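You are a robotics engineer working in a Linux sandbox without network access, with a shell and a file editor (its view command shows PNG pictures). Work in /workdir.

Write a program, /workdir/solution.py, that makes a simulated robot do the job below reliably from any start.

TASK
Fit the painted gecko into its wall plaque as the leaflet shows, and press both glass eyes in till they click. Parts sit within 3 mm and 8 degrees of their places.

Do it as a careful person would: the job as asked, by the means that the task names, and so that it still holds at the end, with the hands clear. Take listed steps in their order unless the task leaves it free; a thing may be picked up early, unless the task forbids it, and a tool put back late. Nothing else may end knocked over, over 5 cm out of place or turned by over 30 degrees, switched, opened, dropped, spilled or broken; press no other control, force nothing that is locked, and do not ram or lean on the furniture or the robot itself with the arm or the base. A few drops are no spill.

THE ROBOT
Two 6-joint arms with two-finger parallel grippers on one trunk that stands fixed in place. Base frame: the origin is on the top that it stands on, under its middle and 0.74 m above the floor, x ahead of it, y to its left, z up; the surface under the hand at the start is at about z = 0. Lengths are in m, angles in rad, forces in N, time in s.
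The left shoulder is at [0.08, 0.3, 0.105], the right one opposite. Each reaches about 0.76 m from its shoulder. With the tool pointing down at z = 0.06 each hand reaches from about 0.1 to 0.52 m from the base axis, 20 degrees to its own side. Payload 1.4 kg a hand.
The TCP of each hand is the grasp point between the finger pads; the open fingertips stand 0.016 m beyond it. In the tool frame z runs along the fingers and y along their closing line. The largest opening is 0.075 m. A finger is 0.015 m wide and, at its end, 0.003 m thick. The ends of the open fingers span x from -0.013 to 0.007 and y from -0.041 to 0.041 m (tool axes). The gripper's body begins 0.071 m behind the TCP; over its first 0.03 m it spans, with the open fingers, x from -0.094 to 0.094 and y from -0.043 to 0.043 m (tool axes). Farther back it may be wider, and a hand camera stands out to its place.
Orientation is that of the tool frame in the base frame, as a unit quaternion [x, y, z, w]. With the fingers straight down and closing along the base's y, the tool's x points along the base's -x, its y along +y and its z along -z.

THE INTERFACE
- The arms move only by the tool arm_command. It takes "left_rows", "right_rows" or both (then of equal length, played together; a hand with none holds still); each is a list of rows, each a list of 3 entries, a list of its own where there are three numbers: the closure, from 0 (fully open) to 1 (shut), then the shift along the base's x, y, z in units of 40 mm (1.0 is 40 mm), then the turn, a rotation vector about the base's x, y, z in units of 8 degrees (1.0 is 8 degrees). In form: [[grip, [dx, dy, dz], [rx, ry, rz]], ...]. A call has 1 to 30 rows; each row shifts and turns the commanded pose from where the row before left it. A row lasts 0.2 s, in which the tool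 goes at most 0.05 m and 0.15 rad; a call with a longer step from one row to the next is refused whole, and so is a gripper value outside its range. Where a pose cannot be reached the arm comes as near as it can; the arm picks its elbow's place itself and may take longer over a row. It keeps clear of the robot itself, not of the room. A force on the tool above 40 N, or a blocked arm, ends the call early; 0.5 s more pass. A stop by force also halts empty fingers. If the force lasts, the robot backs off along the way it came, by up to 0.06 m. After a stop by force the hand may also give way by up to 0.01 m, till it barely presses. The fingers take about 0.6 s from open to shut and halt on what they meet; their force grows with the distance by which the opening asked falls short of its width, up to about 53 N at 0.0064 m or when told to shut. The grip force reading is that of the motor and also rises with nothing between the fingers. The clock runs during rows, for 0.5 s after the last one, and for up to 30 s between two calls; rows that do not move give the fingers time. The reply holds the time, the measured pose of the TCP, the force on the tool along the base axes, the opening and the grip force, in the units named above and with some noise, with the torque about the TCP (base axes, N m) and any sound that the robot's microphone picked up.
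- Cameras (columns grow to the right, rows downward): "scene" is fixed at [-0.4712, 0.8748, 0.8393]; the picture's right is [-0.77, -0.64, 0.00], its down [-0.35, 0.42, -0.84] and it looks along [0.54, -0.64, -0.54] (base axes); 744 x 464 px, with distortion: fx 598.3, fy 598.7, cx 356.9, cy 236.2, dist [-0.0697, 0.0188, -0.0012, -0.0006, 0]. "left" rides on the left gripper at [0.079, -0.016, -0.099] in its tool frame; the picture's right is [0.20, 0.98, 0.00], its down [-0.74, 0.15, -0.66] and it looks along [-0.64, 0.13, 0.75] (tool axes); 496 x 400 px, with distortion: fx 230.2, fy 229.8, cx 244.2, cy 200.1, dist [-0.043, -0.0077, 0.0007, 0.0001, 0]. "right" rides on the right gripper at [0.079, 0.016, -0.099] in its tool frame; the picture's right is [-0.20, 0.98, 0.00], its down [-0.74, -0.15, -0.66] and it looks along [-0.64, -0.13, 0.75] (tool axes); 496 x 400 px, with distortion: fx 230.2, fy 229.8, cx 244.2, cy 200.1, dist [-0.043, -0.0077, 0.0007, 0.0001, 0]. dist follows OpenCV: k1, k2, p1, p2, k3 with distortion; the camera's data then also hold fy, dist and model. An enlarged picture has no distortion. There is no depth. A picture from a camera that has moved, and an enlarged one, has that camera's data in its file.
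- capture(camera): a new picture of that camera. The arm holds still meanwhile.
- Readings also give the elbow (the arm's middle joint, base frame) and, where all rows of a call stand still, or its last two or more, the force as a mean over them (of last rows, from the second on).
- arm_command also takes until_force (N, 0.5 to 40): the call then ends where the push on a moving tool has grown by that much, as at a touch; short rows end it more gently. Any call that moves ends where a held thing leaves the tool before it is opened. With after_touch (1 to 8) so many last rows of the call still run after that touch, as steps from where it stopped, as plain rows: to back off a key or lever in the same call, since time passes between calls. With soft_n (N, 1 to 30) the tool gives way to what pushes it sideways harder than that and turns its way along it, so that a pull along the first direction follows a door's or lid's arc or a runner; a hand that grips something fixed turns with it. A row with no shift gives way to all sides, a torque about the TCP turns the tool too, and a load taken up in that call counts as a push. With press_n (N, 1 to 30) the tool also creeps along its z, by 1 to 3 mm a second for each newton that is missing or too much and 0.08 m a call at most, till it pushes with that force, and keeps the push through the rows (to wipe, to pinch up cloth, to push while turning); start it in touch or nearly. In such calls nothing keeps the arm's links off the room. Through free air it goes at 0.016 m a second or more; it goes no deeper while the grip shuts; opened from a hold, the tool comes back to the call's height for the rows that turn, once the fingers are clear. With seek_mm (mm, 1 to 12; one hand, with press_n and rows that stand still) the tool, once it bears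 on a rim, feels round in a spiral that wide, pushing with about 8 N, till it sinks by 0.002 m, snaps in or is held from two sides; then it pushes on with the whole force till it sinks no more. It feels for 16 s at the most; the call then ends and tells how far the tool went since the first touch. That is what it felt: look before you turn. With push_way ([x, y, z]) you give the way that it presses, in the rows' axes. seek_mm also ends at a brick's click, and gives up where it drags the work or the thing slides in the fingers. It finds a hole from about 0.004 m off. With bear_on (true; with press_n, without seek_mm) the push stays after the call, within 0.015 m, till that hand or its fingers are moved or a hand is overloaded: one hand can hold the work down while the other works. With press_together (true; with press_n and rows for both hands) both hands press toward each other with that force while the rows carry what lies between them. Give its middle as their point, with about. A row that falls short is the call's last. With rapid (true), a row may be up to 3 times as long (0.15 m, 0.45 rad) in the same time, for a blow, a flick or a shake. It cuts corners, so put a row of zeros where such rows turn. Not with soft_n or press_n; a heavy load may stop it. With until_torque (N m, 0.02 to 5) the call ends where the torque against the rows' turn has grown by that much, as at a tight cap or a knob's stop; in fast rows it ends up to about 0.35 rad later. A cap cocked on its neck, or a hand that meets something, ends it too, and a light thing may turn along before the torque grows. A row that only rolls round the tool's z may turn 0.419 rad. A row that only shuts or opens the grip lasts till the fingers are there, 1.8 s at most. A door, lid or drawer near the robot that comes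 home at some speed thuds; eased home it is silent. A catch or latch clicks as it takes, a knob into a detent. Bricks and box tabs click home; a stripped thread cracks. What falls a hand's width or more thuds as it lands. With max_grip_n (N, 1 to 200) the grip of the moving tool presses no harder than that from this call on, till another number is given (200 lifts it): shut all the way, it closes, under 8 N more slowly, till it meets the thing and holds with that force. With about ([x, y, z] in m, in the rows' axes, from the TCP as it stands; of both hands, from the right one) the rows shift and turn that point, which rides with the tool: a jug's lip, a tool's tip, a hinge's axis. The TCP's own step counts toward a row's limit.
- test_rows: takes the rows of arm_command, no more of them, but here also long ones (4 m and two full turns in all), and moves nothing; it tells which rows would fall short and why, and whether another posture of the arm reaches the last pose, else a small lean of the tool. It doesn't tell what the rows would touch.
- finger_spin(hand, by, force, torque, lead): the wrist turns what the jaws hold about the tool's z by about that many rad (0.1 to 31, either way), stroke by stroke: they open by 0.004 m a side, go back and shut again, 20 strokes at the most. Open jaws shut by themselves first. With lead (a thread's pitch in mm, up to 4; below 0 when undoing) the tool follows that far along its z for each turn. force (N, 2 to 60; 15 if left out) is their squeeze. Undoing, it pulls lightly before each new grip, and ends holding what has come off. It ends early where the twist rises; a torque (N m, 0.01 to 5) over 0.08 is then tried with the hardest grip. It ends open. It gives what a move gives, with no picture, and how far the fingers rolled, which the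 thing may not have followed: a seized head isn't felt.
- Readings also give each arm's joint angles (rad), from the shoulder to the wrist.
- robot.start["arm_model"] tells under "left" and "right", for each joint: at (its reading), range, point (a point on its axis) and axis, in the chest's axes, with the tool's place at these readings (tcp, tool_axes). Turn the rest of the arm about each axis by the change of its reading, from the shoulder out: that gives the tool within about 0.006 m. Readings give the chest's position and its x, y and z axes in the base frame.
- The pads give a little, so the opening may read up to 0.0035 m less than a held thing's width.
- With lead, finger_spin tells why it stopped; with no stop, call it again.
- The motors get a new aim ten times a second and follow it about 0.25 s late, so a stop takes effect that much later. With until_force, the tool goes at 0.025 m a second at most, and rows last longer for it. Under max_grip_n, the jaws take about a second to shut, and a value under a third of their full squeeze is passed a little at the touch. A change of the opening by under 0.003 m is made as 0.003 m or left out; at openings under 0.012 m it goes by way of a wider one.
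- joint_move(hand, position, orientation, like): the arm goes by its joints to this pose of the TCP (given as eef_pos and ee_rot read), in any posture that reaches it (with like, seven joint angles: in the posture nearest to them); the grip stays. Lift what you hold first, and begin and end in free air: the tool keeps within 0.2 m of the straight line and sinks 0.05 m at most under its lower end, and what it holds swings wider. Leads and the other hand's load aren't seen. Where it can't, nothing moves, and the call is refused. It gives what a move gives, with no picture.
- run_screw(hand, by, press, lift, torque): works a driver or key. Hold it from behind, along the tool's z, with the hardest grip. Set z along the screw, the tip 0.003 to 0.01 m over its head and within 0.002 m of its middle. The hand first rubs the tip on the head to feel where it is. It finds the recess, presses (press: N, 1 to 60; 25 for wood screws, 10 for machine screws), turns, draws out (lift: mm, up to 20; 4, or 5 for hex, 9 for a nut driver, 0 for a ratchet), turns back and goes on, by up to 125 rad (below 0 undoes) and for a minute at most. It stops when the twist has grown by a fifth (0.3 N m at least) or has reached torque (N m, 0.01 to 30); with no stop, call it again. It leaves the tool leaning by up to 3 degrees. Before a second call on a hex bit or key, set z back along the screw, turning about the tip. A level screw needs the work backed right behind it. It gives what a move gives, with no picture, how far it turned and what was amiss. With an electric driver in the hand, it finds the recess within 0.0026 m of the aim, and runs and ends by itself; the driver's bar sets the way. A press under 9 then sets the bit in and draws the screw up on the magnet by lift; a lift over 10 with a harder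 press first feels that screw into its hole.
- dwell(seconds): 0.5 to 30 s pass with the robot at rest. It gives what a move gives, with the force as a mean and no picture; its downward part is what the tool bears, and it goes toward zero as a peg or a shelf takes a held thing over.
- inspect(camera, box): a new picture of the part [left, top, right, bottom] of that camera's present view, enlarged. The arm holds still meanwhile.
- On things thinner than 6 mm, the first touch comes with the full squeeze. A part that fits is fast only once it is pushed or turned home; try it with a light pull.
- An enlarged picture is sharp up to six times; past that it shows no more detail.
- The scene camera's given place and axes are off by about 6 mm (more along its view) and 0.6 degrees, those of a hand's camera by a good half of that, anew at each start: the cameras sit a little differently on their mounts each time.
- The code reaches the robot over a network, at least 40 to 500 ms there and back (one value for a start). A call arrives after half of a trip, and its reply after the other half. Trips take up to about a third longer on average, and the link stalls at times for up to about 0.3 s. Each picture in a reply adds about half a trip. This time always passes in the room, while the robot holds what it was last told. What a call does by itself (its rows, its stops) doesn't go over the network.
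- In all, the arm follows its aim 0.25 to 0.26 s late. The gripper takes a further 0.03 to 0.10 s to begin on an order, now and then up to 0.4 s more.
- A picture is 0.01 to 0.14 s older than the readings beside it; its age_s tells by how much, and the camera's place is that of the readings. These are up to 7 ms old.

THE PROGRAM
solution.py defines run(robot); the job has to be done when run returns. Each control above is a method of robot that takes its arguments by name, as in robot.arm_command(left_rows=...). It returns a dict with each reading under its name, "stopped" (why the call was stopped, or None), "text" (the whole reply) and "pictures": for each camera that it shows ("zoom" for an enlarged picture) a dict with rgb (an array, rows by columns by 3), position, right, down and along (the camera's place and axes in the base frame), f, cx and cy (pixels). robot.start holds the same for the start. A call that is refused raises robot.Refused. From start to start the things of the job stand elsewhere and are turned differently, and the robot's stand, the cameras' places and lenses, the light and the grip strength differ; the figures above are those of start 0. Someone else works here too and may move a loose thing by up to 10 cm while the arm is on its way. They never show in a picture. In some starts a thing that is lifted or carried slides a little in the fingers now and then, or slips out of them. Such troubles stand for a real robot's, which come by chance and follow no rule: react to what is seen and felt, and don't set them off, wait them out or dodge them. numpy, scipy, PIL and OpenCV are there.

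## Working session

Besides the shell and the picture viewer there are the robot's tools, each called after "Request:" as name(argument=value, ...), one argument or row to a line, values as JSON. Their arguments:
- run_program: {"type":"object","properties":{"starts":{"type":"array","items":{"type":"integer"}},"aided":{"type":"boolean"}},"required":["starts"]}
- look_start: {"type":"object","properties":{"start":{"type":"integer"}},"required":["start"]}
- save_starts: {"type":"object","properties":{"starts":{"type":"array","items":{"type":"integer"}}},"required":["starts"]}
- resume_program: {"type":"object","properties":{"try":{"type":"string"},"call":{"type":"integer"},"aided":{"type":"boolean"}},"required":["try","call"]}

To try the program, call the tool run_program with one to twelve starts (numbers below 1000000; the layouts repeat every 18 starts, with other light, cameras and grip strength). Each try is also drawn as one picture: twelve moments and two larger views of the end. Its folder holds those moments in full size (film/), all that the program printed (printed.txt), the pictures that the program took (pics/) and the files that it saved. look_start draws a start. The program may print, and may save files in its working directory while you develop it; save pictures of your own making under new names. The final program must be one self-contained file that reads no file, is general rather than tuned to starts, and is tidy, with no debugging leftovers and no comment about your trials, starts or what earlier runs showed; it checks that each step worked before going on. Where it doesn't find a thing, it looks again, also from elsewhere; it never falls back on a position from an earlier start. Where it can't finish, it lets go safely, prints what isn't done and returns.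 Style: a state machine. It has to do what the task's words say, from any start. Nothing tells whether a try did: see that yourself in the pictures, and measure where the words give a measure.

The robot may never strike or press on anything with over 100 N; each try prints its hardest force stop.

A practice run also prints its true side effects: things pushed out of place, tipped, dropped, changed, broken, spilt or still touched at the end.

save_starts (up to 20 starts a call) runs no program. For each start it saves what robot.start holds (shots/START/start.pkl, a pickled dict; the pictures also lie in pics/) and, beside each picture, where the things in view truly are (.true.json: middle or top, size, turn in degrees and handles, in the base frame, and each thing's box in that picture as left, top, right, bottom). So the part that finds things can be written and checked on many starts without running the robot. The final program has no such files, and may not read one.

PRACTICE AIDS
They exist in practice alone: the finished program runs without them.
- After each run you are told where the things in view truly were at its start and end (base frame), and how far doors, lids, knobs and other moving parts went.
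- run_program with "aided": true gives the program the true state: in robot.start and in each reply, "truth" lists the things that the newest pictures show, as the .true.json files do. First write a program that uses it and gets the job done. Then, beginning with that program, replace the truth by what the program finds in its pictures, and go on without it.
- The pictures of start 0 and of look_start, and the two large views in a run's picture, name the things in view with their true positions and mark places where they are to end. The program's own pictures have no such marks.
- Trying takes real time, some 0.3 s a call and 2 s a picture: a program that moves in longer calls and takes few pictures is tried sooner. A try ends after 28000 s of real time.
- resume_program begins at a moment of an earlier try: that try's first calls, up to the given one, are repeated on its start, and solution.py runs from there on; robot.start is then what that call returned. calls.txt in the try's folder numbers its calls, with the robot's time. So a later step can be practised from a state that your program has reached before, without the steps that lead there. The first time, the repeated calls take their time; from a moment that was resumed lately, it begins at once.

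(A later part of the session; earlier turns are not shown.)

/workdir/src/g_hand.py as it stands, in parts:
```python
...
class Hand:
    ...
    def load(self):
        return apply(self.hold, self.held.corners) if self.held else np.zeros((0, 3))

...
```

```bash
cd /workdir; grep -v "calibrate \|saw.*plaque\|^[0-9]* t[0-9]* == CHOOSE" runs/011_start1/log.txt | cut -c1-170 | sed -n '16,175p'
```

```text
45 t53 == SURVEY 
46 t53 go left [0.2630 0.2142 0.1225] 1
49 t58   saw 014 curled tail [1.00 1.00]  [0.1545 0.2011 0.0144] yaw 158.3 tilt 13.8 [72 61]
50 t58   saw 015 left front leg [1.00 1.00]  [0.3261 0.2626 0.0189] yaw -103.0 tilt 0.8 [48 53]
51 t58   saw 016 right hind leg [1.00 1.00]  [0.1897 0.3089 0.0204] yaw -133.8 tilt 0.7 [72 46]
52 t58   saw 017 body [1.00 1.00]  [0.2918 0.3956 0.0206] yaw 87.0 tilt 0.8 [276 84]
53 t58   saw 018 eye [1.00 1.00] height 0.0277 [0.3971 0.2819 0.0227] yaw 2.8 tilt 6.7 [70 21 0]
54 t58   MISS 019  NONE no eye [0.48  0.211 0.015]
55 t58   MISS 020  NONE no eye [0.612 0.322 0.015]
56 t58   MISS 021  NONE no eye [0.51  0.238 0.015]
57 t58   MISS 022  NONE no eye [0.558 0.28  0.015]
58 t58 go left [0.1510 0.1267 0.1495] 1
61 t63   saw 023 eye [0.89 0.00] height 0.0109 [0.1774 0.4246 0.0108] yaw -39.8 tilt 88.4 [62 0 14]
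62 t63 go left [0.1400 0.6200 0.1500] 1
64 t68 go right [0.2691 -0.3184 0.1436] 1
67 t71   saw 024 thick tail [1.00 1.00]  [0.1833 -0.4166 0.0087] yaw -6.4 tilt 0.9 [96 66]
68 t71   saw 025 right front leg [1.00 1.00]  [0.3665 -0.3696 0.0181] yaw -155.5 tilt 0.6 [72 52]
69 t71   saw 026 left hind leg [1.00 1.00]  [0.3075 -0.2510 0.0181] yaw -58.5 tilt 0.5 [72 61]
70 t71 go right [0.1712 -0.1848 0.1436] 1
73 t75   saw 027 head [1.00 1.00]  [0.1804 -0.1918 0.0155] yaw -41.5 tilt 16.1 [96 52]
73 t75 furniture [0.4860 -0.0140 0.0000] [[318.00 -290.00 -90.00] [300.00 298.00 -88.00]] plaque [0.3220 0.0060 0.0080] -88.4061
73 t75   known body [0.2918 0.3956 0.0206] 0
73 t75   known head [0.1804 -0.1918 0.0155] 16
73 t75   known thick tail [0.1833 -0.4166 0.0087] 0
73 t75   known curled tail [0.1545 0.2011 0.0144] 14
73 t75   known left front leg [0.3261 0.2626 0.0189] 0
73 t75   known right front leg [0.3665 -0.3696 0.0181] 0
73 t75   known left hind leg [0.3075 -0.2510 0.0181] 0
73 t75   known right hind leg [0.1897 0.3089 0.0204] 0
73 t75   known eye [0.4016 0.2871 0.0180] 0
73 t75   known eye [0.1784 0.4325 0.0058] 88
73 t75 == APPROACH head
73 t75 plan head right final c0.7 lean-8 w39 gap7
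74 t75 go right [0.1980 -0.2120 0.0787] 1
76 t80   saw 028 head [1.00 1.00]  [0.1806 -0.1907 0.0146] yaw -41.5 tilt 16.6 [96 67]
76 t80 plan head right final c0.6 lean-8 w39 gap7
76 t80 == GRASP head
78 t82   saw 029 head [1.00 0.92]  [0.1806 -0.1906 0.0150] yaw -41.2 tilt 16.7 [96 63]
78 t82 correction [-0.20 -0.14 -0.43 0.09 0.11 -0.32]
82 t87 at pick [-0.09 -0.05 -1.06] [0.11 0.13 1.05 0.03 -0.06 0.21]
83 t88 width 0.0386 0.0393
85 t90   saw 030 head [1.00 1.00]  [0.1801 -0.1906 0.0576] yaw -40.7 tilt 16.7 [94 40]
85 t90 hold change [-0.91 0.47 -0.06 -0.05 0.28 0.51]
85 t90 == CARRY head
85 t90 onward right final c0.1 lean0 w39 gap0
86 t90 go right [0.3250 0.1101 0.0641] 1
87 t93 == ALIGN head
88 t93   MISS 031 head NONE 
88 t93 offset [4.89 0.02 28.64 0.14 -0.51 -0.08] F [-3.20 -3.60 -1.30] lag [0.21 3.63 0.34]
90 t95   MISS 032 head NONE 
90 t95 offset [-2.92 0.96 21.57 0.42 0.13 -0.19] F [0.0000 0.4000 -0.2000] lag [-0.93 1.02 -2.55]
92 t97   saw 033 head [1.00 0.66]  [0.3243 0.1189 0.0281] yaw -88.1 tilt 0.4 [92 38]
92 t97 hold change [0.22 -0.08 0.04 -0.08 -0.11 0.00]
92 t97 offset [-1.04 -2.16 8.83 -0.37 -0.27 0.21] F [-0.70 0.10 0.30] lag [-0.16 0.29 -2.22]
93 t98 == INSERT head
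94 t98   saw 034 head [1.00 0.66]  [0.3252 0.1183 0.0248] yaw -88.1 tilt 0.6 [92 38]
94 t98 hold change [-0.13 0.05 -0.01 0.06 0.36 0.03]
94 t98 offset [-0.95 -1.71 5.31 -0.14 0.22 0.28] F [1.50 3.50 0.00] lag [1.10 -0.07 1.21]
96 t100   saw 035 head [1.00 0.68]  [0.3289 0.1163 0.0244] yaw -88.5 tilt 0.6 [92 38]
96 t100 hold change [0.01 -0.00 0.04 0.07 0.11 0.01]
96 t100 offset [1.95 3.31 5.28 -0.14 0.18 -0.29] F [-2.80 -3.70 -1.00] lag [-0.84 1.10 -1.67]
98 t102   saw 036 head [1.00 0.68]  [0.3257 0.1183 0.0206] yaw -88.3 tilt 0.6 [92 38]
98 t102 hold change [-0.07 0.03 -0.05 -0.00 -0.06 -0.03]
98 t102 offset [0.12 0.55 1.25 -0.07 0.15 -0.10] F [1.90 2.50 0.80] lag [-1.12 0.99 1.16]
99 t103 TAPS head 2
99 t103 == RELEASE head
103 t108 == CHECK head
104 t108   saw 037 head [1.00 1.00]  [0.3256 0.1176 0.0188] yaw -88.0 tilt 0.6 [96 63]
104 t108 SEAT head [0.75 0.23 -0.83 -0.22 0.13 0.18]
104 t108 == APPROACH eye
104 t108 plan eye left final c0.6 lean37 w12 gap7
105 t108 go right [0.1400 -0.6200 0.1500] 1
107 t115 go left [0.1840 0.4278 0.0619] 1
109 t118   MISS 038 eye NONE 
109 t118 == SEARCH eye
110 t118 go left [0.1710 0.4079 0.1223] 1
113 t120   saw 039 eye [0.98 0.00] height 0.0141 [0.2266 0.4637 0.0135] yaw 4.4 tilt 83.7 [61 0 18]
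113 t120 == APPROACH eye
113 t120 plan eye left final c0.7 lean37 w12 gap7
114 t120 go left [0.2148 0.4670 0.0619] 1
116 t124   saw 040 eye [1.00 0.00] height 0.0105 [0.2264 0.4667 0.0140] yaw 7.9 tilt 83.1 [60 0 21]
116 t124 plan eye left final c0.5 lean37 w12 gap7
116 t124 == GRASP eye
118 t126   saw 041 eye [1.00 0.00] height 0.0109 [0.2261 0.4660 0.0129] yaw 5.7 tilt 84.3 [60 0 21]
118 t126 correction [-0.25 0.45 -0.19 -0.38 0.00 0.51]
121 t130 at pick [0.57 1.25 4.96] [3.52 -1.19 -3.55 0.47 0.97 -0.16]
122 t132 == APPROACH eye
122 t132 plan eye left final c1.6 lean-43 w12 gap7
123 t132 go left [0.1958 0.4626 0.0624] 3
125 t138   saw 042 eye [1.00 1.00] height 0.0105 [0.2209 0.4677 0.0125] yaw 11.9 tilt 85.8 [67 25 0]
125 t138 plan eye left final c1.5 lean-43 w12 gap7
125 t138 == GRASP eye
127 t140   saw 043 eye [1.00 1.00] height 0.0110 [0.2211 0.4673 0.0119] yaw 13.9 tilt 86.0 [66 26 0]
127 t140 correction [-2.03 -0.31 1.89 -0.56 -0.00 -0.60]
133 t147 at pick [-0.09 -0.34 4.06] [-2.67 -0.32 -3.05 0.03 -0.22 -0.46]
134 t148 width 0.0000 0.0120
136 t151 == APPROACH eye
136 t151 plan eye left final c2.8 lean40 w12 gap7
137 t151 go left [0.2258 0.4692 0.0617] 3
139 t158   saw 044 eye [1.00 0.00] height 0.0137 [0.2171 0.4721 0.0189] yaw 11.7 tilt 92.9 [38 0 21]
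139 t158 plan eye left final c0.5 lean43 w12 gap7
139 t158 == GRASP eye
141 t160   saw 045 eye [0.97 0.00] height 0.0136 [0.2168 0.4714 0.0134] yaw 9.8 tilt 82.8 [61 0 20]
141 t160 correction [-0.29 -0.21 -0.27 -1.44 0.00 1.54]
145 t165 at pick [-0.40 0.19 3.59] [2.19 -0.26 -2.87 0.31 0.41 -1.37]
146 t166 width 0.0000 0.0120
148 t169 == APPROACH eye
148 t169 plan eye left final c1.6 lean-43 w12 gap7
149 t169 go left [0.1866 0.4659 0.0724] 3
151 t176   MISS 046 eye NONE 
151 t176 == SEARCH eye
152 t176 go left [0.1265 0.4614 0.0861] 1
155 t177   saw 047 eye [0.98 1.00] height 0.0160 [0.2140 0.5237 0.0155] yaw -8.2 tilt 85.0 [65 23 0]
155 t177 == APPROACH eye
155 t177 plan eye left final c0.5 lean40 w12 gap7
156 t177 go left [0.2200 0.5231 0.0717] 3
158 t184   saw 048 eye [1.00 0.00] height 0.0133 [0.2222 0.5226 0.0150] yaw -9.9 tilt 82.7 [60 0 21]
158 t184 plan eye left final c0.4 lean40 w12 gap7
158 t184 == GRASP eye
160 t186   saw 049 eye [1.00 0.00] height 0.0137 [0.2207 0.5227 0.0154] yaw -8.7 tilt 85.8 [60 0 21]
160 t186 correction [-1.16 0.27 -0.97 0.30 -0.00 -0.36]
165 t192 at pick [0.3143 0.6525 0.4201] [0.42 -0.70 -0.20 0.71 -0.08 0.68]
166 t193 width 0.0109 0.0120
168 t194   MISS 050 eye NONE 
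168 t194 == CARRY eye
168 t194 onward left final c0.1 lean0 w12 gap0
169 t194 go left [0.3270 0.1154 0.0692] 3
170 t201 == ALIGN eye
171 t201   MISS 051 eye NONE 
171 t201 offset [-2.19 -0.86 29.65 0.84 -0.72 -0.93] F [0.30 -1.10 0.60] lag [1.06 -1.52 -0.06]
173 t203   saw 052 eye [0.75 0.00]  [0.3488 0.1211 0.0440] yaw -167.4 tilt 8.5 [32 0 23]
173 t203 hold change [-14.54 0.36 -3.71 -0.85 -8.91 -0.17]
173 t203 offset [-15.04 -0.00 18.15 -1.16 -8.52 -0.38] F [-0.60 0.20 1.20] lag [1.17 -1.61 -2.18]
173 t203 == REGAIN eye
173 t203 REGAIN eye 0.0109
175 t205   MISS 053 eye NONE 
175 t205 == CARRY eye
175 t205 onward left final c0.4 lean0 w12 gap0
176 t205 go left [0.3087 0.1121 0.0688] 1
177 t207 == ALIGN eye
178 t207   saw 054 eye [0.73 0.00]  [0.3366 0.1194 0.0550] yaw -167.3 tilt 2.7 [33 0 22]
178 t207 hold change [-1.70 -0.05 0.16 -0.03 -2.16 -0.00]
178 t207 offset [-3.59 -1.21 29.00 -0.00 -2.83 -0.11] F [0.80 -2.30 -0.20] lag [0.68 -1.19 0.92]
180 t209   saw 055 eye [1.00 0.00]  [0.3233 0.1162 0.0474] yaw -167.0 tilt 8.2 [21 0 20]
180 t209 hold change [10.89 -0.43 0.41 1.72 -8.32 0.37]
180 t209 offset [11.25 0.32 22.03 2.45 -8.01 0.99] F [0.60 0.10 1.70] lag [0.47 -2.05 -1.16]
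180 t209 == REGAIN eye
180 t209 REGAIN eye 0.0109
182 t211   MISS 056 eye NONE 
182 t211 == CARRY eye
182 t211 onward left stop(0.28,0.22) c2.6 lean0 w12 gap0
183 t211 go left [0.2741 0.2153 0.0666] 1
184 t217 == SET_DOWN eye
185 t217   saw 057 eye [0.77 0.00]  [0.2795 0.2198 0.0458] yaw 40.9 tilt 93.5 [22 0 16]
185 t217 hold change [-0.06 0.16 0.32 0.33 -5.18 0.06]
188 t222 == RELEASE eye
192 t227 == CHECK eye
193 t227   saw 058 eye [1.00 0.00] height 0.0205 [0.2766 0.2194 0.0208] yaw 39.2 tilt 93.9 [62 0 18]
193 t227 == APPROACH eye
193 t227 plan eye left final c0.6 lean34 w12 gap7
```

```bash
cd /workdir; cat dev/mont.py | head -20; d=runs/011_start1/dbg; python3 dev/mont.py v/a.png 4 400 $d/031*.jpg $d/033*.jpg $d/038*.jpg $d/040*.jpg $d/041*.jpg $d/043*.jpg $d/045*.jpg $d/049*.jpg $d/050*.jpg $d/051*.jpg $d/052*.jpg $d/055*.jpg
```

```text
import sys,glob,cv2,numpy as np
def mont(ims,cols,w,out,labels=None):
    ims=[cv2.imread(i) if isinstance(i,str) else i for i in ims]
    ims=[cv2.resize(i,(w,int(i.shape[0]*w/i.shape[1])),interpolation=cv2.INTER_AREA if i.shape[1]>w else cv2.INTER_CUBIC) for i in ims]
    h=max(i.shape[0] for i in ims);rows=-(-len(ims)//cols)
    M=np.zeros((rows*h,cols*w,3),np.uint8)
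    for k,i in enumerate(ims):
        if labels: cv2.putText(i,str(labels[k]),(3,14),0,.5,(255,0,255),1,cv2.LINE_AA)
        M[k//cols*h:k//cols*h+i.shape[0],k%cols*w:(k%cols+1)*w]=i
    cv2.imwrite(out,M)
if __name__=='__main__':
    f=sys.argv[4:];mont(f,int(sys.argv[2]),int(sys.argv[3]),sys.argv[1],[x.split('/')[-1][:-4] for x in f])
```

View /workdir/v/a.png

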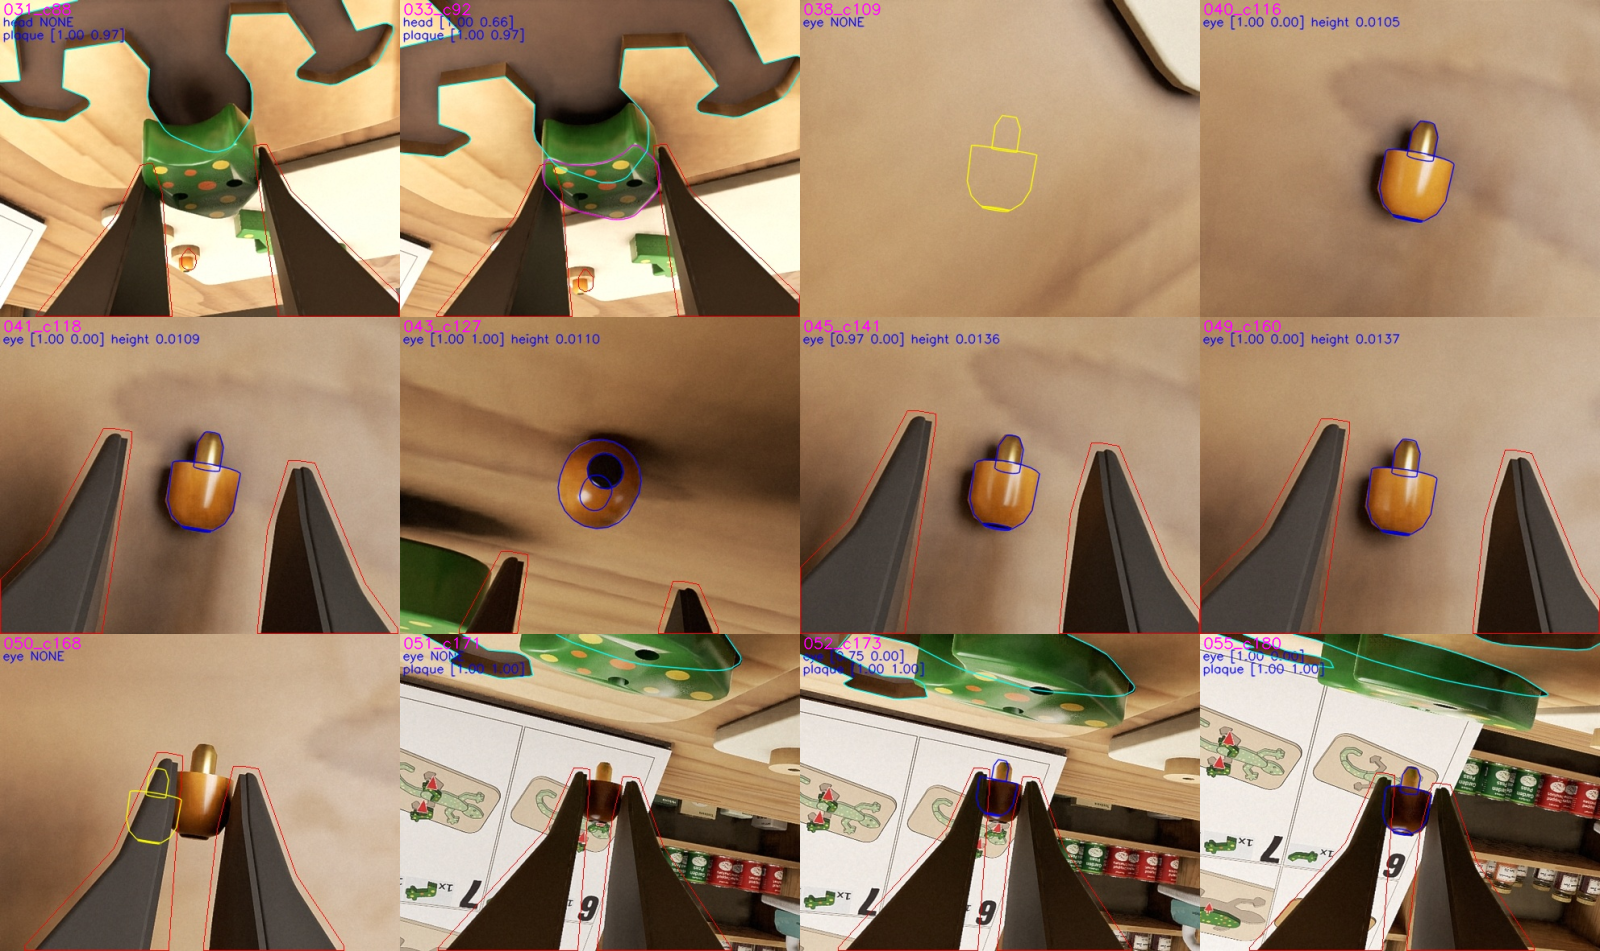

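```bash
cd /workdir; grep -v "calibrate \|saw.*plaque\|== CHOOSE\|hold change\| go " runs/011_start1/log.txt | cut -c1-200 | awk '$1>=193' | head -90; tail -1 runs/011_start1/log.txt
```

```text
193 t227   saw 058 eye [1.00 0.00] height 0.0205 [0.2766 0.2194 0.0208] yaw 39.2 tilt 93.9 [62 0 18]
193 t227 == APPROACH eye
193 t227 plan eye left final c0.6 lean34 w12 gap7
196 t229   saw 059 eye [1.00 0.00] height 0.0168 [0.2746 0.2182 0.0170] yaw 36.6 tilt 85.4 [60 0 23]
196 t229 plan eye left final c0.5 lean34 w12 gap7
196 t229 == GRASP eye
198 t231   saw 060 eye [1.00 0.00] height 0.0168 [0.2747 0.2186 0.0189] yaw 34.7 tilt 96.3 [60 0 21]
198 t231 correction [0.43 0.01 0.29 0.26 0.00 -0.38]
204 t238 at pick [1.35 -1.55 1.48] [0.94 2.05 -1.15 -0.67 0.69 -0.18]
205 t239 width 0.0112 0.0120
207 t241   saw 061 eye [0.79 0.00]  [0.2707 0.2216 0.0539] yaw 36.4 tilt 122.8 [29 0 0]
207 t241 == CARRY eye
207 t241 onward left stop(0.28,0.22) c2.6 lean0 w12 gap0
209 t244 == SET_DOWN eye
210 t244   saw 062 eye [1.00 0.00]  [0.2813 0.2228 0.0450] yaw 61.9 tilt 67.9 [21 0 16]
212 t248 == RELEASE eye
216 t254 == CHECK eye
217 t254   saw 063 eye [0.98 0.00] height 0.0163 [0.2829 0.2301 0.0157] yaw 56.8 tilt 83.1 [60 0 23]
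217 t254 == APPROACH eye
217 t254 plan eye left final c0.5 lean34 w12 gap7
220 t256   saw 064 eye [1.00 0.00] height 0.0166 [0.2820 0.2299 0.0179] yaw 58.2 tilt 84.6 [60 0 23]
220 t256 plan eye left final c0.5 lean34 w12 gap7
220 t256 == GRASP eye
222 t258   saw 065 eye [1.00 0.00] height 0.0174 [0.2821 0.2304 0.0180] yaw 53.2 tilt 80.7 [61 0 20]
222 t258 correction [0.64 -0.30 0.43 -0.65 0.00 0.97]
227 t264 at pick [0.57 -0.13 1.40] [0.95 0.55 -1.05 -0.05 0.42 0.26]
228 t265 width 0.0109 0.0120
230 t266   MISS 066 eye NONE 
230 t266 == CARRY eye
230 t266 onward left final c0.2 lean0 w12 gap0
232 t273 == ALIGN eye
233 t273   MISS 067 eye NONE 
233 t273 offset [2.57 -1.01 29.10 -0.02 -0.77 -0.90] F [0.30 -1.40 0.90] lag [1.49 -1.32 0.77]
235 t275   MISS 068 eye NONE 
235 t275 offset [-1.21 -0.82 21.37 0.36 0.16 0.53] F [-1.00 1.20 0.00] lag [1.41 -1.54 -1.49]
237 t277   MISS 069 eye NONE 
237 t277 offset [-1.19 0.56 9.20 0.51 0.59 1.42] F [-0.4000 0.5000 0.2000] lag [0.06 -1.17 -1.43]
238 t279 == INSERT eye
239 t279   MISS 070 eye NONE 
239 t279 offset [0.04 0.75 6.91 -0.48 0.11 -0.13] F [0.30 -1.30 0.50] lag [-0.54 -1.35 0.60]
241 t281   MISS 071 eye NONE 
241 t281 offset [-0.53 1.00 6.31 0.55 0.22 -0.20] F [-0.70 -0.90 0.40] lag [-1.25 -0.93 -3.59]
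243 t283   MISS 072 eye NONE 
243 t283 offset [0.44 -0.09 7.31 -0.25 -0.15 -0.10] F [-0.30 -0.30 2.10] lag [-0.90 -0.72 -4.44]
245 t286   MISS 073 eye NONE 
245 t286 offset [-0.49 0.18 6.06 0.13 0.07 -0.04] F [0.10 -0.90 2.40] lag [-1.25 -0.60 -4.16]
247 t288   MISS 074 eye NONE 
247 t288 offset [-0.44 1.58 7.37 0.16 0.22 -0.15] F [-1.40 -0.80 3.40] lag [-1.75 0.42 -5.35]
249 t290   MISS 075 eye NONE 
249 t290 offset [-0.58 -0.41 6.15 -0.12 0.33 0.08] F [-0.50 -1.60 2.70] lag [-2.08 -0.75 -5.11]
251 t292   MISS 076 eye NONE 
251 t292 offset [-1.57 1.37 7.30 0.21 0.32 -0.31] F [-1.00 0.20 2.90] lag [-2.93 0.57 -6.17]
253 t295   MISS 077 eye NONE 
253 t295 offset [-0.40 -0.76 6.49 -0.16 0.30 0.09] F [0.60 -1.70 1.20] lag [-2.77 -0.48 -6.43]
255 t297   MISS 078 eye NONE 
255 t297 offset [0.32 -0.02 7.34 -0.13 0.00 0.19] F [-1.50 2.50 2.80] lag [-2.28 0.55 -7.39]
257 t299   MISS 079 eye NONE 
257 t299 offset [-0.97 -0.61 4.49 0.35 -0.04 0.05] F [0.70 -1.20 0.80] lag [-2.80 -0.58 -5.59]
258 t301 TAPS eye 9
258 t301 == RELEASE eye
262 t307 == CHECK eye
263 t307   saw 080 head [0.99 1.00]  [0.3225 0.1191 0.0179] yaw -85.5 tilt 0.4 [91 37]
263 t307   saw 080 eye [0.94 1.00]  [0.3343 0.1195 0.0282] yaw -85.6 tilt 9.7 [70 19 0]
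263 t307 EYE [-0.05 -0.12 2.29 9.41 2.05 -0.00] [70 19 0] [0.94 1.00 0.00]
263 t307 == PRESS eye
266 t311 press offset [-1.88 3.47 19.64]
268 t313 press offset [2.14 1.36 10.26]
270 t316 touch [0.26 0.71 -2.08] [0.90 0.50 3.20]
271 t318 pressed 8 [0.13 -0.38 -2.96] [2.30 0.60 9.40] time_s: 317.9 | left_eef_pos: [0.337, 0.1034, 0.0545] | left_ee_rot: [-0.559, 0.827, -0.045, -0.023] | left_force: [2.3, 0.6, 9.4] | left_mean fo
272 t320 pressed 16 [0.08 0.30 -4.61] [1.90 2.00 14.20] time_s: 319.7 | left_eef_pos: [0.337, 0.1041, 0.0529] | left_ee_rot: [-0.561, 0.826, -0.052, -0.027] | left_force: [1.9, 2.0, 14.2] | left_mean 
273 t322 pressed 24 [-0.03 0.29 -5.46] [-0.30 5.60 21.40] time_s: 321.5 | left_eef_pos: [0.3369, 0.1041, 0.0521] | left_ee_rot: [-0.561, 0.825, -0.06, -0.028] | left_force: [-0.3, 5.6, 21.4] | left_me
274 t323 pressed 30 [-0.76 0.70 -9.36] [-1.80 7.60 27.00] time_s: 323.3 | left_eef_pos: [0.3362, 0.1045, 0.0482] | left_ee_rot: [-0.56, 0.825, -0.064, -0.03] | left_force: [-1.8, 7.6, 27.0] | left_mea
276 t326 == CHECK eye
277 t326   saw 083 head [1.00 1.00]  [0.3216 0.1170 0.0180] yaw -86.9 tilt 0.4 [88 52]
277 t326   saw 083 eye [0.97 1.00]  [0.3331 0.1141 0.0324] yaw -86.9 tilt 3.7 [68 25 0]
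277 t326 EYE [2.96 -0.63 6.44 0.61 3.17 0.00] [68 25 0] [0.97 1.00 0.00]
277 t326 == PRESS eye
280 t329 press offset [0.81 2.23 13.76]
282 t330 press offset [0.72 -1.12 10.11]
284 t333 touch [1.29 -0.11 -3.89] [0.50 0.40 0.80]
285 t335 pressed 8 [0.49 -0.40 -6.78] [0.50 0.20 7.80] time_s: 335.0 | left_eef_pos: [0.3362, 0.1036, 0.0537] | left_ee_rot: [-0.558, 0.829, -0.034, -0.023] | left_force: [0.5, 0.2, 7.8] | left_mean f
286 t337 pressed 16 [0.38 -0.31 -7.84] [0.50 3.00 14.70] time_s: 336.8 | left_eef_pos: [0.3361, 0.1037, 0.0527] | left_ee_rot: [-0.558, 0.828, -0.043, -0.026] | left_force: [0.5, 3.0, 14.7] | left_mea
287 t339 pressed 24 [0.36 -0.22 -8.89] [-1.80 4.30 21.60] time_s: 338.6 | left_eef_pos: [0.3361, 0.1038, 0.0517] | left_ee_rot: [-0.559, 0.827, -0.05, -0.029] | left_force: [-1.8, 4.3, 21.6] | left_me
288 t340 pressed 30 [-0.25 -0.12 -11.89] [-2.20 6.80 27.10] time_s: 340.4 | left_eef_pos: [0.3355, 0.1039, 0.0487] | left_ee_rot: [-0.558, 0.827, -0.054, -0.032] | left_force: [-2.2, 6.8, 27.1] | left
290 t343 == CHECK eye
291 t343   saw 086 head [1.00 1.00]  [0.3219 0.1171 0.0183] yaw -87.4 tilt 0.4 [84 64]
291 t343   saw 086 eye [0.94 1.00]  [0.3336 0.1140 0.0324] yaw -87.4 tilt 3.7 [68 24 0]
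291 t343 EYE [3.14 -0.50 6.17 0.76 3.22 -0.00] [68 24 0] [0.94 1.00 0.00]
291 t343 == PRESS eye
294 t346 press offset [1.53 1.19 12.83]
321 t383 errors [2.00 -0.06 0.61 1.69 -1.14 1.87] [-0.64 1.12 -2.13 -0.00 -0.06 -0.09] [0.45 2.06 0.26 0.54 -0.21 0.26] [0.91 0.34 0.43 -2.52 0.62 -0.15] [-0.97 -0.16 -0.85 -0.33 -0.43 0.01] [-0.45 -2.06 2.73 0.01 -0.40 0.13] leaflet [0.4860 -0.0140 0.0000] boards [[0.3180 -0.2900 0.0000] [0.3000 0.2980 0.0000]]
```

```bash
cd /workdir; d=runs/011_start1/dbg; python3 dev/mont.py v/a.png 4 400 $d/066*.jpg $d/069*.jpg $d/073*.jpg $d/078*.jpg $d/079*.jpg $d/080*.jpg $d/082*.jpg $d/083*.jpg; python3 - <<'E'
import pickle
L=pickle.load(open('runs/011_start1/log.pkl','rb'))
for r in L:
    if r['n'] in(273,274): print(r['reply']['text'],[k for k in r['reply'] if 'left' not in k and 'right' not in k])
print([ (t['centre'],t['size'],t.get('tilt'),t.get('foot_top_z')) for r in L if r['n'] in (263,277) for t in r['reply'].get('truth',[]) if 'eye' in t['name']])
E
tail -5 runs/011_start1/printed.txt | cut -c1-300; ls runs/011_start1
```

```text
time_s: 321.5
left_eef_pos: [0.3369, 0.1041, 0.0521]
left_ee_rot: [-0.561, 0.825, -0.06, -0.028]
left_force: [-0.3, 5.6, 21.4]
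left_mean force: [0.44, 4.66, 20.86]
left_ft_torque: [0.21, 0.13, 0.03]
left_width: 0.0
left_finger_force: 42.5
left_joint angles: [0.433, 0.204, 0.0, 1.922, 0.942, 1.461, 1.63]
left_elbow: [0.1271, 0.2691, 0.364]
right_eef_pos: [0.132, -0.6107, 0.1494]
right_ee_rot: [0.605, 0.786, -0.09, 0.095]
right_force: [0.5, 0.0, 0.1]
right_mean force: [0.15, -0.29, -0.01]
right_ft_torque: [-0.03, 0.02, 0.01]
right_width: 0.0745
right_finger_force: 0.1
right_joint angles: [-1.328, 0.108, 0.0, 1.602, 1.171, 1.595, -0.017]
right_elbow: [0.0719, -0.3471, 0.3669]
left joints allow a turn about the tool's z of: [3.84, -0.349]
chest position: [-0.0, -0.0002, 0.105]
chest axes: [[1.0, 0.0, 0.0002], [0.0, 1.0, 0.0001], [-0.0002, -0.0001, 1.0]] ['stopped', 'text', 'time_s', 'chest position', 'chest axes', 'truth']
time_s: 323.3
left_eef_pos: [0.3362, 0.1045, 0.0482]
left_ee_rot: [-0.56, 0.825, -0.064, -0.03]
left_force: [-1.8, 7.6, 27.0]
left_mean force: [-1.47, 7.59, 26.73]
left_ft_torque: [0.25, 0.15, 0.01]
left_width: 0.0
left_finger_force: 41.8
left_joint angles: [0.428, 0.202, 0.0, 1.941, 0.92, 1.452, 1.627]
left_elbow: [0.1259, 0.27, 0.364]
right_eef_pos: [0.132, -0.6107, 0.1494]
right_ee_rot: [0.605, 0.786, -0.09, 0.095]
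right_force: [0.5, 0.6, -0.1]
right_mean force: [0.28, -0.1, 0.11]
right_ft_torque: [-0.01, -0.01, 0.03]
right_width: 0.0745
right_finger_force: 0.2
right_joint angles: [-1.328, 0.108, 0.0, 1.602, 1.171, 1.595, -0.017]
right_elbow: [0.0719, -0.3471, 0.3669]
left joints allow a turn about the tool's z of: [3.84, -0.349]
chest position: [-0.0, -0.0002, 0.105]
chest axes: [[1.0, 0.0, 0.0003], [0.0, 1.0, 0.0001], [-0.0003, -0.0001, 1.0]] ['stopped', 'text', 'time_s', 'chest position', 'chest axes', 'truth']
[([0.41, 0.275, 0.021], [0.012, 0.012, 0.017], 0, [0.012, 0.029]), ([0.338, 0.111, 0.03], [0.012, 0.012, 0.017], 0, [0.021, 0.039]), ([0.41, 0.275, 0.021], [0.012, 0.012, 0.017], 0, [0.012, 0.029]), ([0.338, 0.11, 0.029], [0.012, 0.012, 0.017], 0, [0.02, 0.037])]
173 t203 REGAIN eye 0.0109
180 t209 REGAIN eye 0.0109
258 t301 TAPS eye 9
Stopped. Not fitted: body, thick tail, curled tail, left front leg, right front leg, left hind leg, right hind leg, eye, eye
321 t383 end: calls 321 pics 102 real 415 attempts [0 1 0 0 0 0 0 0 0 15]
calls.txt
dbg
film
film.png
log.pkl
log.txt
pics
printed.txt
solution.py
state
```

View /workdir/v/a.png

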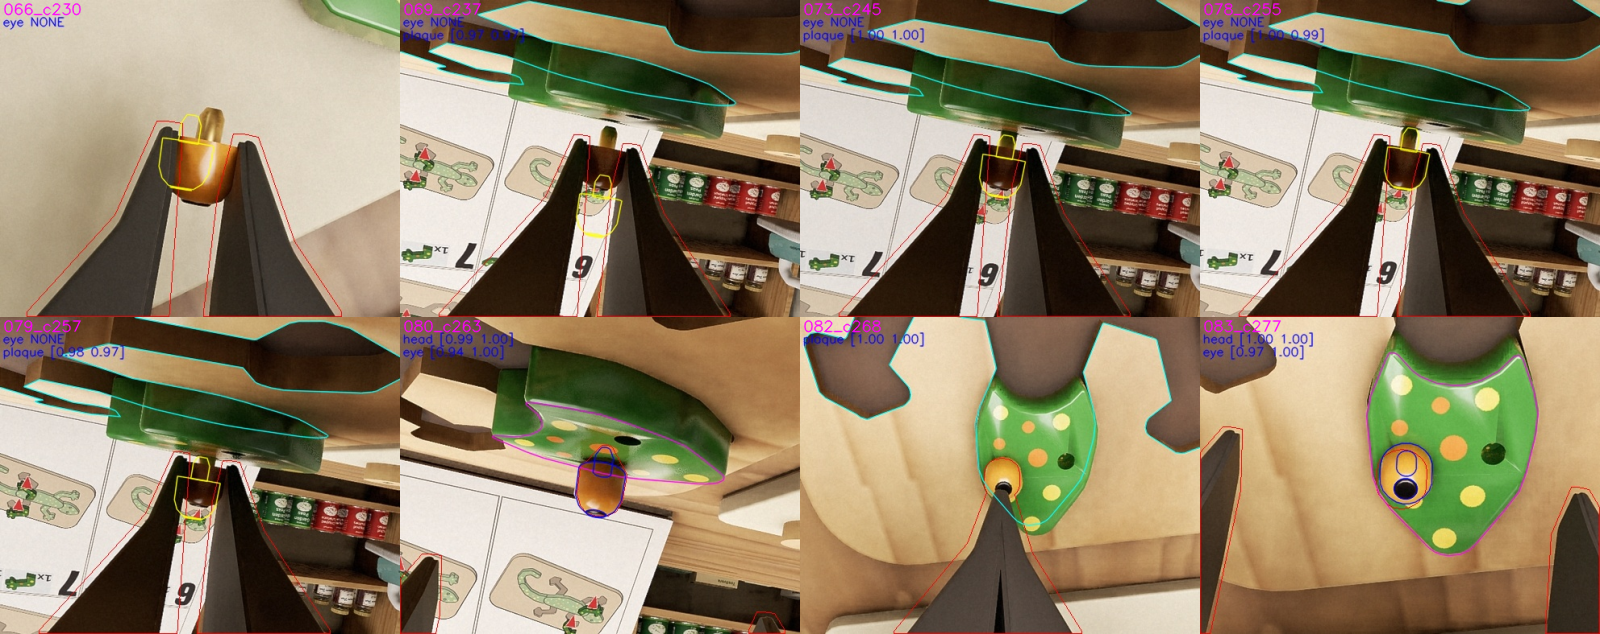

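```bash
cd /workdir; python3 - <<'E'
import pickle,re,collections
for run in('011_start1','011_start6'):
    L=pickle.load(open(f'runs/{run}/log.pkl','rb'));C=collections.defaultdict(list)
    for r in L:
        for l in r['reply']['text'].split('\n'):
            k=re.sub(r'[-\d.]+','',l.split(':')[0])[:70]
            if not re.match(r'(left_|right_|chest|time_s)',k): C[k].append((r['n'],l[:160]))
    for k,v in C.items(): print(len(v),v[0])
    last=None
    for r in L:
        e=[(t['centre'],t.get('tilt'),t.get('foot_top_z')) for t in r['reply'].get('truth',[]) if 'eye' in t['name'] and t['centre'][1]<.2]
        if e and e!=last and r['n']>225: print(r['n'],e);last=e
E
grep -v "calibrate \|saw.*plaque\|== CHOOSE\|hold change\| go \|known" runs/011_start6/log.txt | cut -c1-130 | awk '$1>=110 && $1<200' | head -60
```

```text
21 (1, 'taken')
81 (2, '1.95 times; it has an f, cx and cy of its own')
148 (3, "left joints allow a turn about the tool's z of: [2.094, -2.094]")
30 (5, "right joints allow a turn about the tool's z of: [2.094, -2.094]")
41 (8, 'every row is in reach')
1 (272, 'heard: snap')
232 [([0.333, 0.11, 0.056], 2, [0.048, 0.065])]
234 [([0.337, 0.11, 0.049], 1, [0.04, 0.057])]
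236 [([0.338, 0.11, 0.036], 1, [0.028, 0.045])]
238 [([0.337, 0.109, 0.034], 2, [0.025, 0.043])]
240 [([0.337, 0.109, 0.034], 1, [0.025, 0.042])]
242 [([0.336, 0.11, 0.035], 2, [0.026, 0.043])]
244 [([0.337, 0.11, 0.033], 1, [0.025, 0.042])]
246 [([0.337, 0.109, 0.035], 1, [0.026, 0.043])]
248 [([0.337, 0.111, 0.033], 1, [0.024, 0.042])]
250 [([0.337, 0.109, 0.035], 1, [0.026, 0.043])]
252 [([0.336, 0.111, 0.034], 1, [0.025, 0.043])]
254 [([0.336, 0.11, 0.035], 1, [0.026, 0.043])]
256 [([0.337, 0.111, 0.032], 1, [0.023, 0.041])]
258 [([0.338, 0.111, 0.031], 1, [0.022, 0.04])]
259 [([0.338, 0.111, 0.03], 0, [0.021, 0.039])]
271 [([0.338, 0.11, 0.03], 2, [0.021, 0.039])]
272 [([0.338, 0.111, 0.029], 3, [0.02, 0.038])]
273 [([0.338, 0.11, 0.029], 3, [0.02, 0.038])]
275 [([0.338, 0.11, 0.029], 0, [0.02, 0.037])]
287 [([0.338, 0.11, 0.029], 1, [0.02, 0.038])]
289 [([0.338, 0.11, 0.029], 0, [0.02, 0.037])]
301 [([0.338, 0.11, 0.029], 1, [0.02, 0.037])]
302 [([0.338, 0.109, 0.029], 1, [0.02, 0.038])]
303 [([0.338, 0.109, 0.029], 0, [0.02, 0.037])]
315 [([0.338, 0.109, 0.029], 1, [0.02, 0.038])]
317 [([0.338, 0.109, 0.029], 0, [0.02, 0.037])]
35 (1, 'taken')
135 (2, '1.95 times; it has an f, cx and cy of its own')
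130 (3, "left joints allow a turn about the tool's z of: [2.094, -2.094]")
43 (5, "right joints allow a turn about the tool's z of: [2.094, -2.094]")
91 (8, 'every row is in reach')
226 [([0.362, 0.151, 0.035], 1, [0.026, 0.043])]
231 [([0.361, 0.152, 0.035], 2, [0.026, 0.043])]
235 [([0.362, 0.151, 0.035], 1, [0.026, 0.043])]
236 [([0.363, 0.151, 0.035], 1, [0.026, 0.043])]
237 [([0.361, 0.151, 0.035], 2, [0.026, 0.043])]
239 [([0.361, 0.152, 0.035], 0, [0.026, 0.043])]
240 [([0.361, 0.152, 0.035], 1, [0.026, 0.043])]
241 [([0.361, 0.152, 0.035], 0, [0.026, 0.043])]
250 [([0.363, 0.151, 0.035], 13, [0.024, 0.045])]
251 [([0.356, 0.156, 0.032], 88, [0.023, 0.041])]
253 [([0.355, 0.156, 0.032], 88, [0.023, 0.041])]
119 t146   saw 047 right hind leg [1.00 1.00]  [0.3572 0.4674 0.0144] yaw 155.7 tilt 11.8 [72 53]
119 t146 furniture [0.5130 0.0490 0.0000] [[345.00 -248.00 -90.00] [348.00 340.00 -90.00]] plaque [0.3418 0.0395 0.0080] -96.5583
119 t146 == APPROACH head
119 t146 plan head right final c1.0 lean-24 w39 gap7
124 t154   saw 048 head [1.00 1.00]  [0.3659 -0.3983 0.0086] yaw 94.8 tilt 0.9 [96 63]
124 t154 plan head right final c0.9 lean-24 w39 gap7
124 t154 == GRASP head
126 t157   saw 049 head [1.00 1.00]  [0.3651 -0.3987 0.0084] yaw 94.7 tilt 0.9 [96 63]
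126 t157 correction [-0.38 -0.77 0.34 0.05 0.00 0.12]
133 t167 at pick [0.1873 0.1130 0.0940] [0.08 0.18 -0.14 -0.20 -0.02 0.10]
134 t169 width 0.0384 0.0393
136 t171   saw 050 head [1.00 1.00]  [0.3638 -0.3974 0.0481] yaw 94.2 tilt 0.9 [92 39]
136 t171 == CARRY head
136 t171 onward right final c1.0 lean0 w39 gap0
138 t177 == ALIGN head
139 t177   MISS 051 head NONE 
139 t177 offset [1.36 1.99 28.66 0.41 -0.43 -0.58] F [-3.60 -3.60 -1.60] lag [-3.25 -0.77 -0.39]
141 t180   saw 052 head [1.00 0.74]  [0.3605 0.1486 0.0342] yaw -96.4 tilt 0.9 [90 38]
141 t180 offset [2.96 -1.41 13.48 -0.55 -1.10 0.08] F [7.60 9.20 2.50] lag [-1.74 1.50 4.42]
143 t182   saw 053 head [1.00 0.68]  [0.3612 0.1506 0.0295] yaw -96.1 tilt 0.8 [90 38]
143 t182 offset [0.47 -1.06 9.50 -0.01 0.22 0.35] F [2.00 2.90 0.70] lag [-0.70 2.34 4.25]
144 t184 == INSERT head
145 t184   MISS 054 head NONE 
145 t184 offset [-2.36 0.61 15.18 0.38 0.87 0.36] F [-3.30 -3.70 -1.40] lag [-0.51 0.55 -1.43]
145 t184 == REGAIN head
145 t184 REGAIN head 0.0384
147 t186   MISS 055 head NONE 
147 t186 == CARRY head
147 t186 onward right stop(0.20,0.08) c2.5 lean0 w39 gap0
149 t189 == SET_DOWN head
150 t189   saw 056 head [1.00 1.00]  [0.2021 0.0801 0.0394] yaw -100.0 tilt 0.5 [91 39]
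153 t194 == RELEASE head
157 t200 == CHECK head
158 t200   saw 057 head [1.00 1.00]  [0.2014 0.0790 0.0079] yaw -99.9 tilt 0.6 [96 67]
158 t200 == APPROACH head
158 t200 plan head left final c0.4 lean0 w39 gap7
163 t214   saw 058 head [1.00 1.00]  [0.2031 0.0794 0.0075] yaw -100.2 tilt 0.1 [96 61]
163 t214 plan head left final c0.2 lean0 w39 gap7
163 t214 == GRASP head
165 t217   saw 059 head [1.00 1.00]  [0.2028 0.0800 0.0078] yaw -100.3 tilt 0.2 [96 67]
165 t217 correction [0.41 -0.50 -0.26 0.00 0.00 0.03]
170 t224 at pick [-0.64 -0.62 0.75] [-0.80 -0.38 -0.75 -0.25 -0.19 -0.23]
171 t226 width 0.0388 0.0393
173 t228   saw 060 head [0.99 1.00]  [0.2030 0.0821 0.0470] yaw -100.0 tilt 0.7 [96 35]
173 t228 == CARRY head
173 t228 onward left final c0.1 lean0 w39 gap0
175 t231 == ALIGN head
176 t231   saw 061 head [1.00 1.00]  [0.3633 0.1512 0.0481] yaw -96.3 tilt 0.4 [96 34]
176 t231 offset [0.24 1.64 29.03 0.11 -0.02 0.21] F [-2.10 1.00 -0.90] lag [-1.02 1.66 -0.18]
178 t233   saw 062 head [1.00 0.97]  [0.3611 0.1525 0.0399] yaw -96.3 tilt 0.4 [96 34]
178 t233 offset [-0.87 -0.52 21.05 -0.08 0.04 0.15] F [0.50 -0.50 0.80] lag [-0.47 1.02 -1.92]
180 t236   saw 063 head [1.00 0.97]  [0.3614 0.1524 0.0281] yaw -96.5 tilt 0.2 [96 34]
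180 t236 offset [-0.55 -0.14 9.19 -0.15 -0.11 0.03] F [0.40 -1.00 0.70] lag [-0.40 0.33 -2.26]
181 t237 == INSERT head
182 t237   saw 064 head [1.00 1.00]  [0.3612 0.1524 0.0274] yaw -96.8 tilt 0.2 [96 34]
182 t237 offset [-0.71 -0.27 8.24 -0.21 -0.08 -0.29] F [0.50 -0.80 0.20] lag [-0.16 -0.26 -1.66]
184 t240   saw 065 head [1.00 0.97]  [0.3614 0.1515 0.0212] yaw -96.7 tilt 0.4 [96 34]
184 t240 offset [1.02 -0.24 1.60 -0.04 0.14 -0.34] F [3.40 -2.80 1.50] lag [-0.11 0.19 -1.61]
185 t242 TAPS head 1
185 t242 == RELEASE head
```

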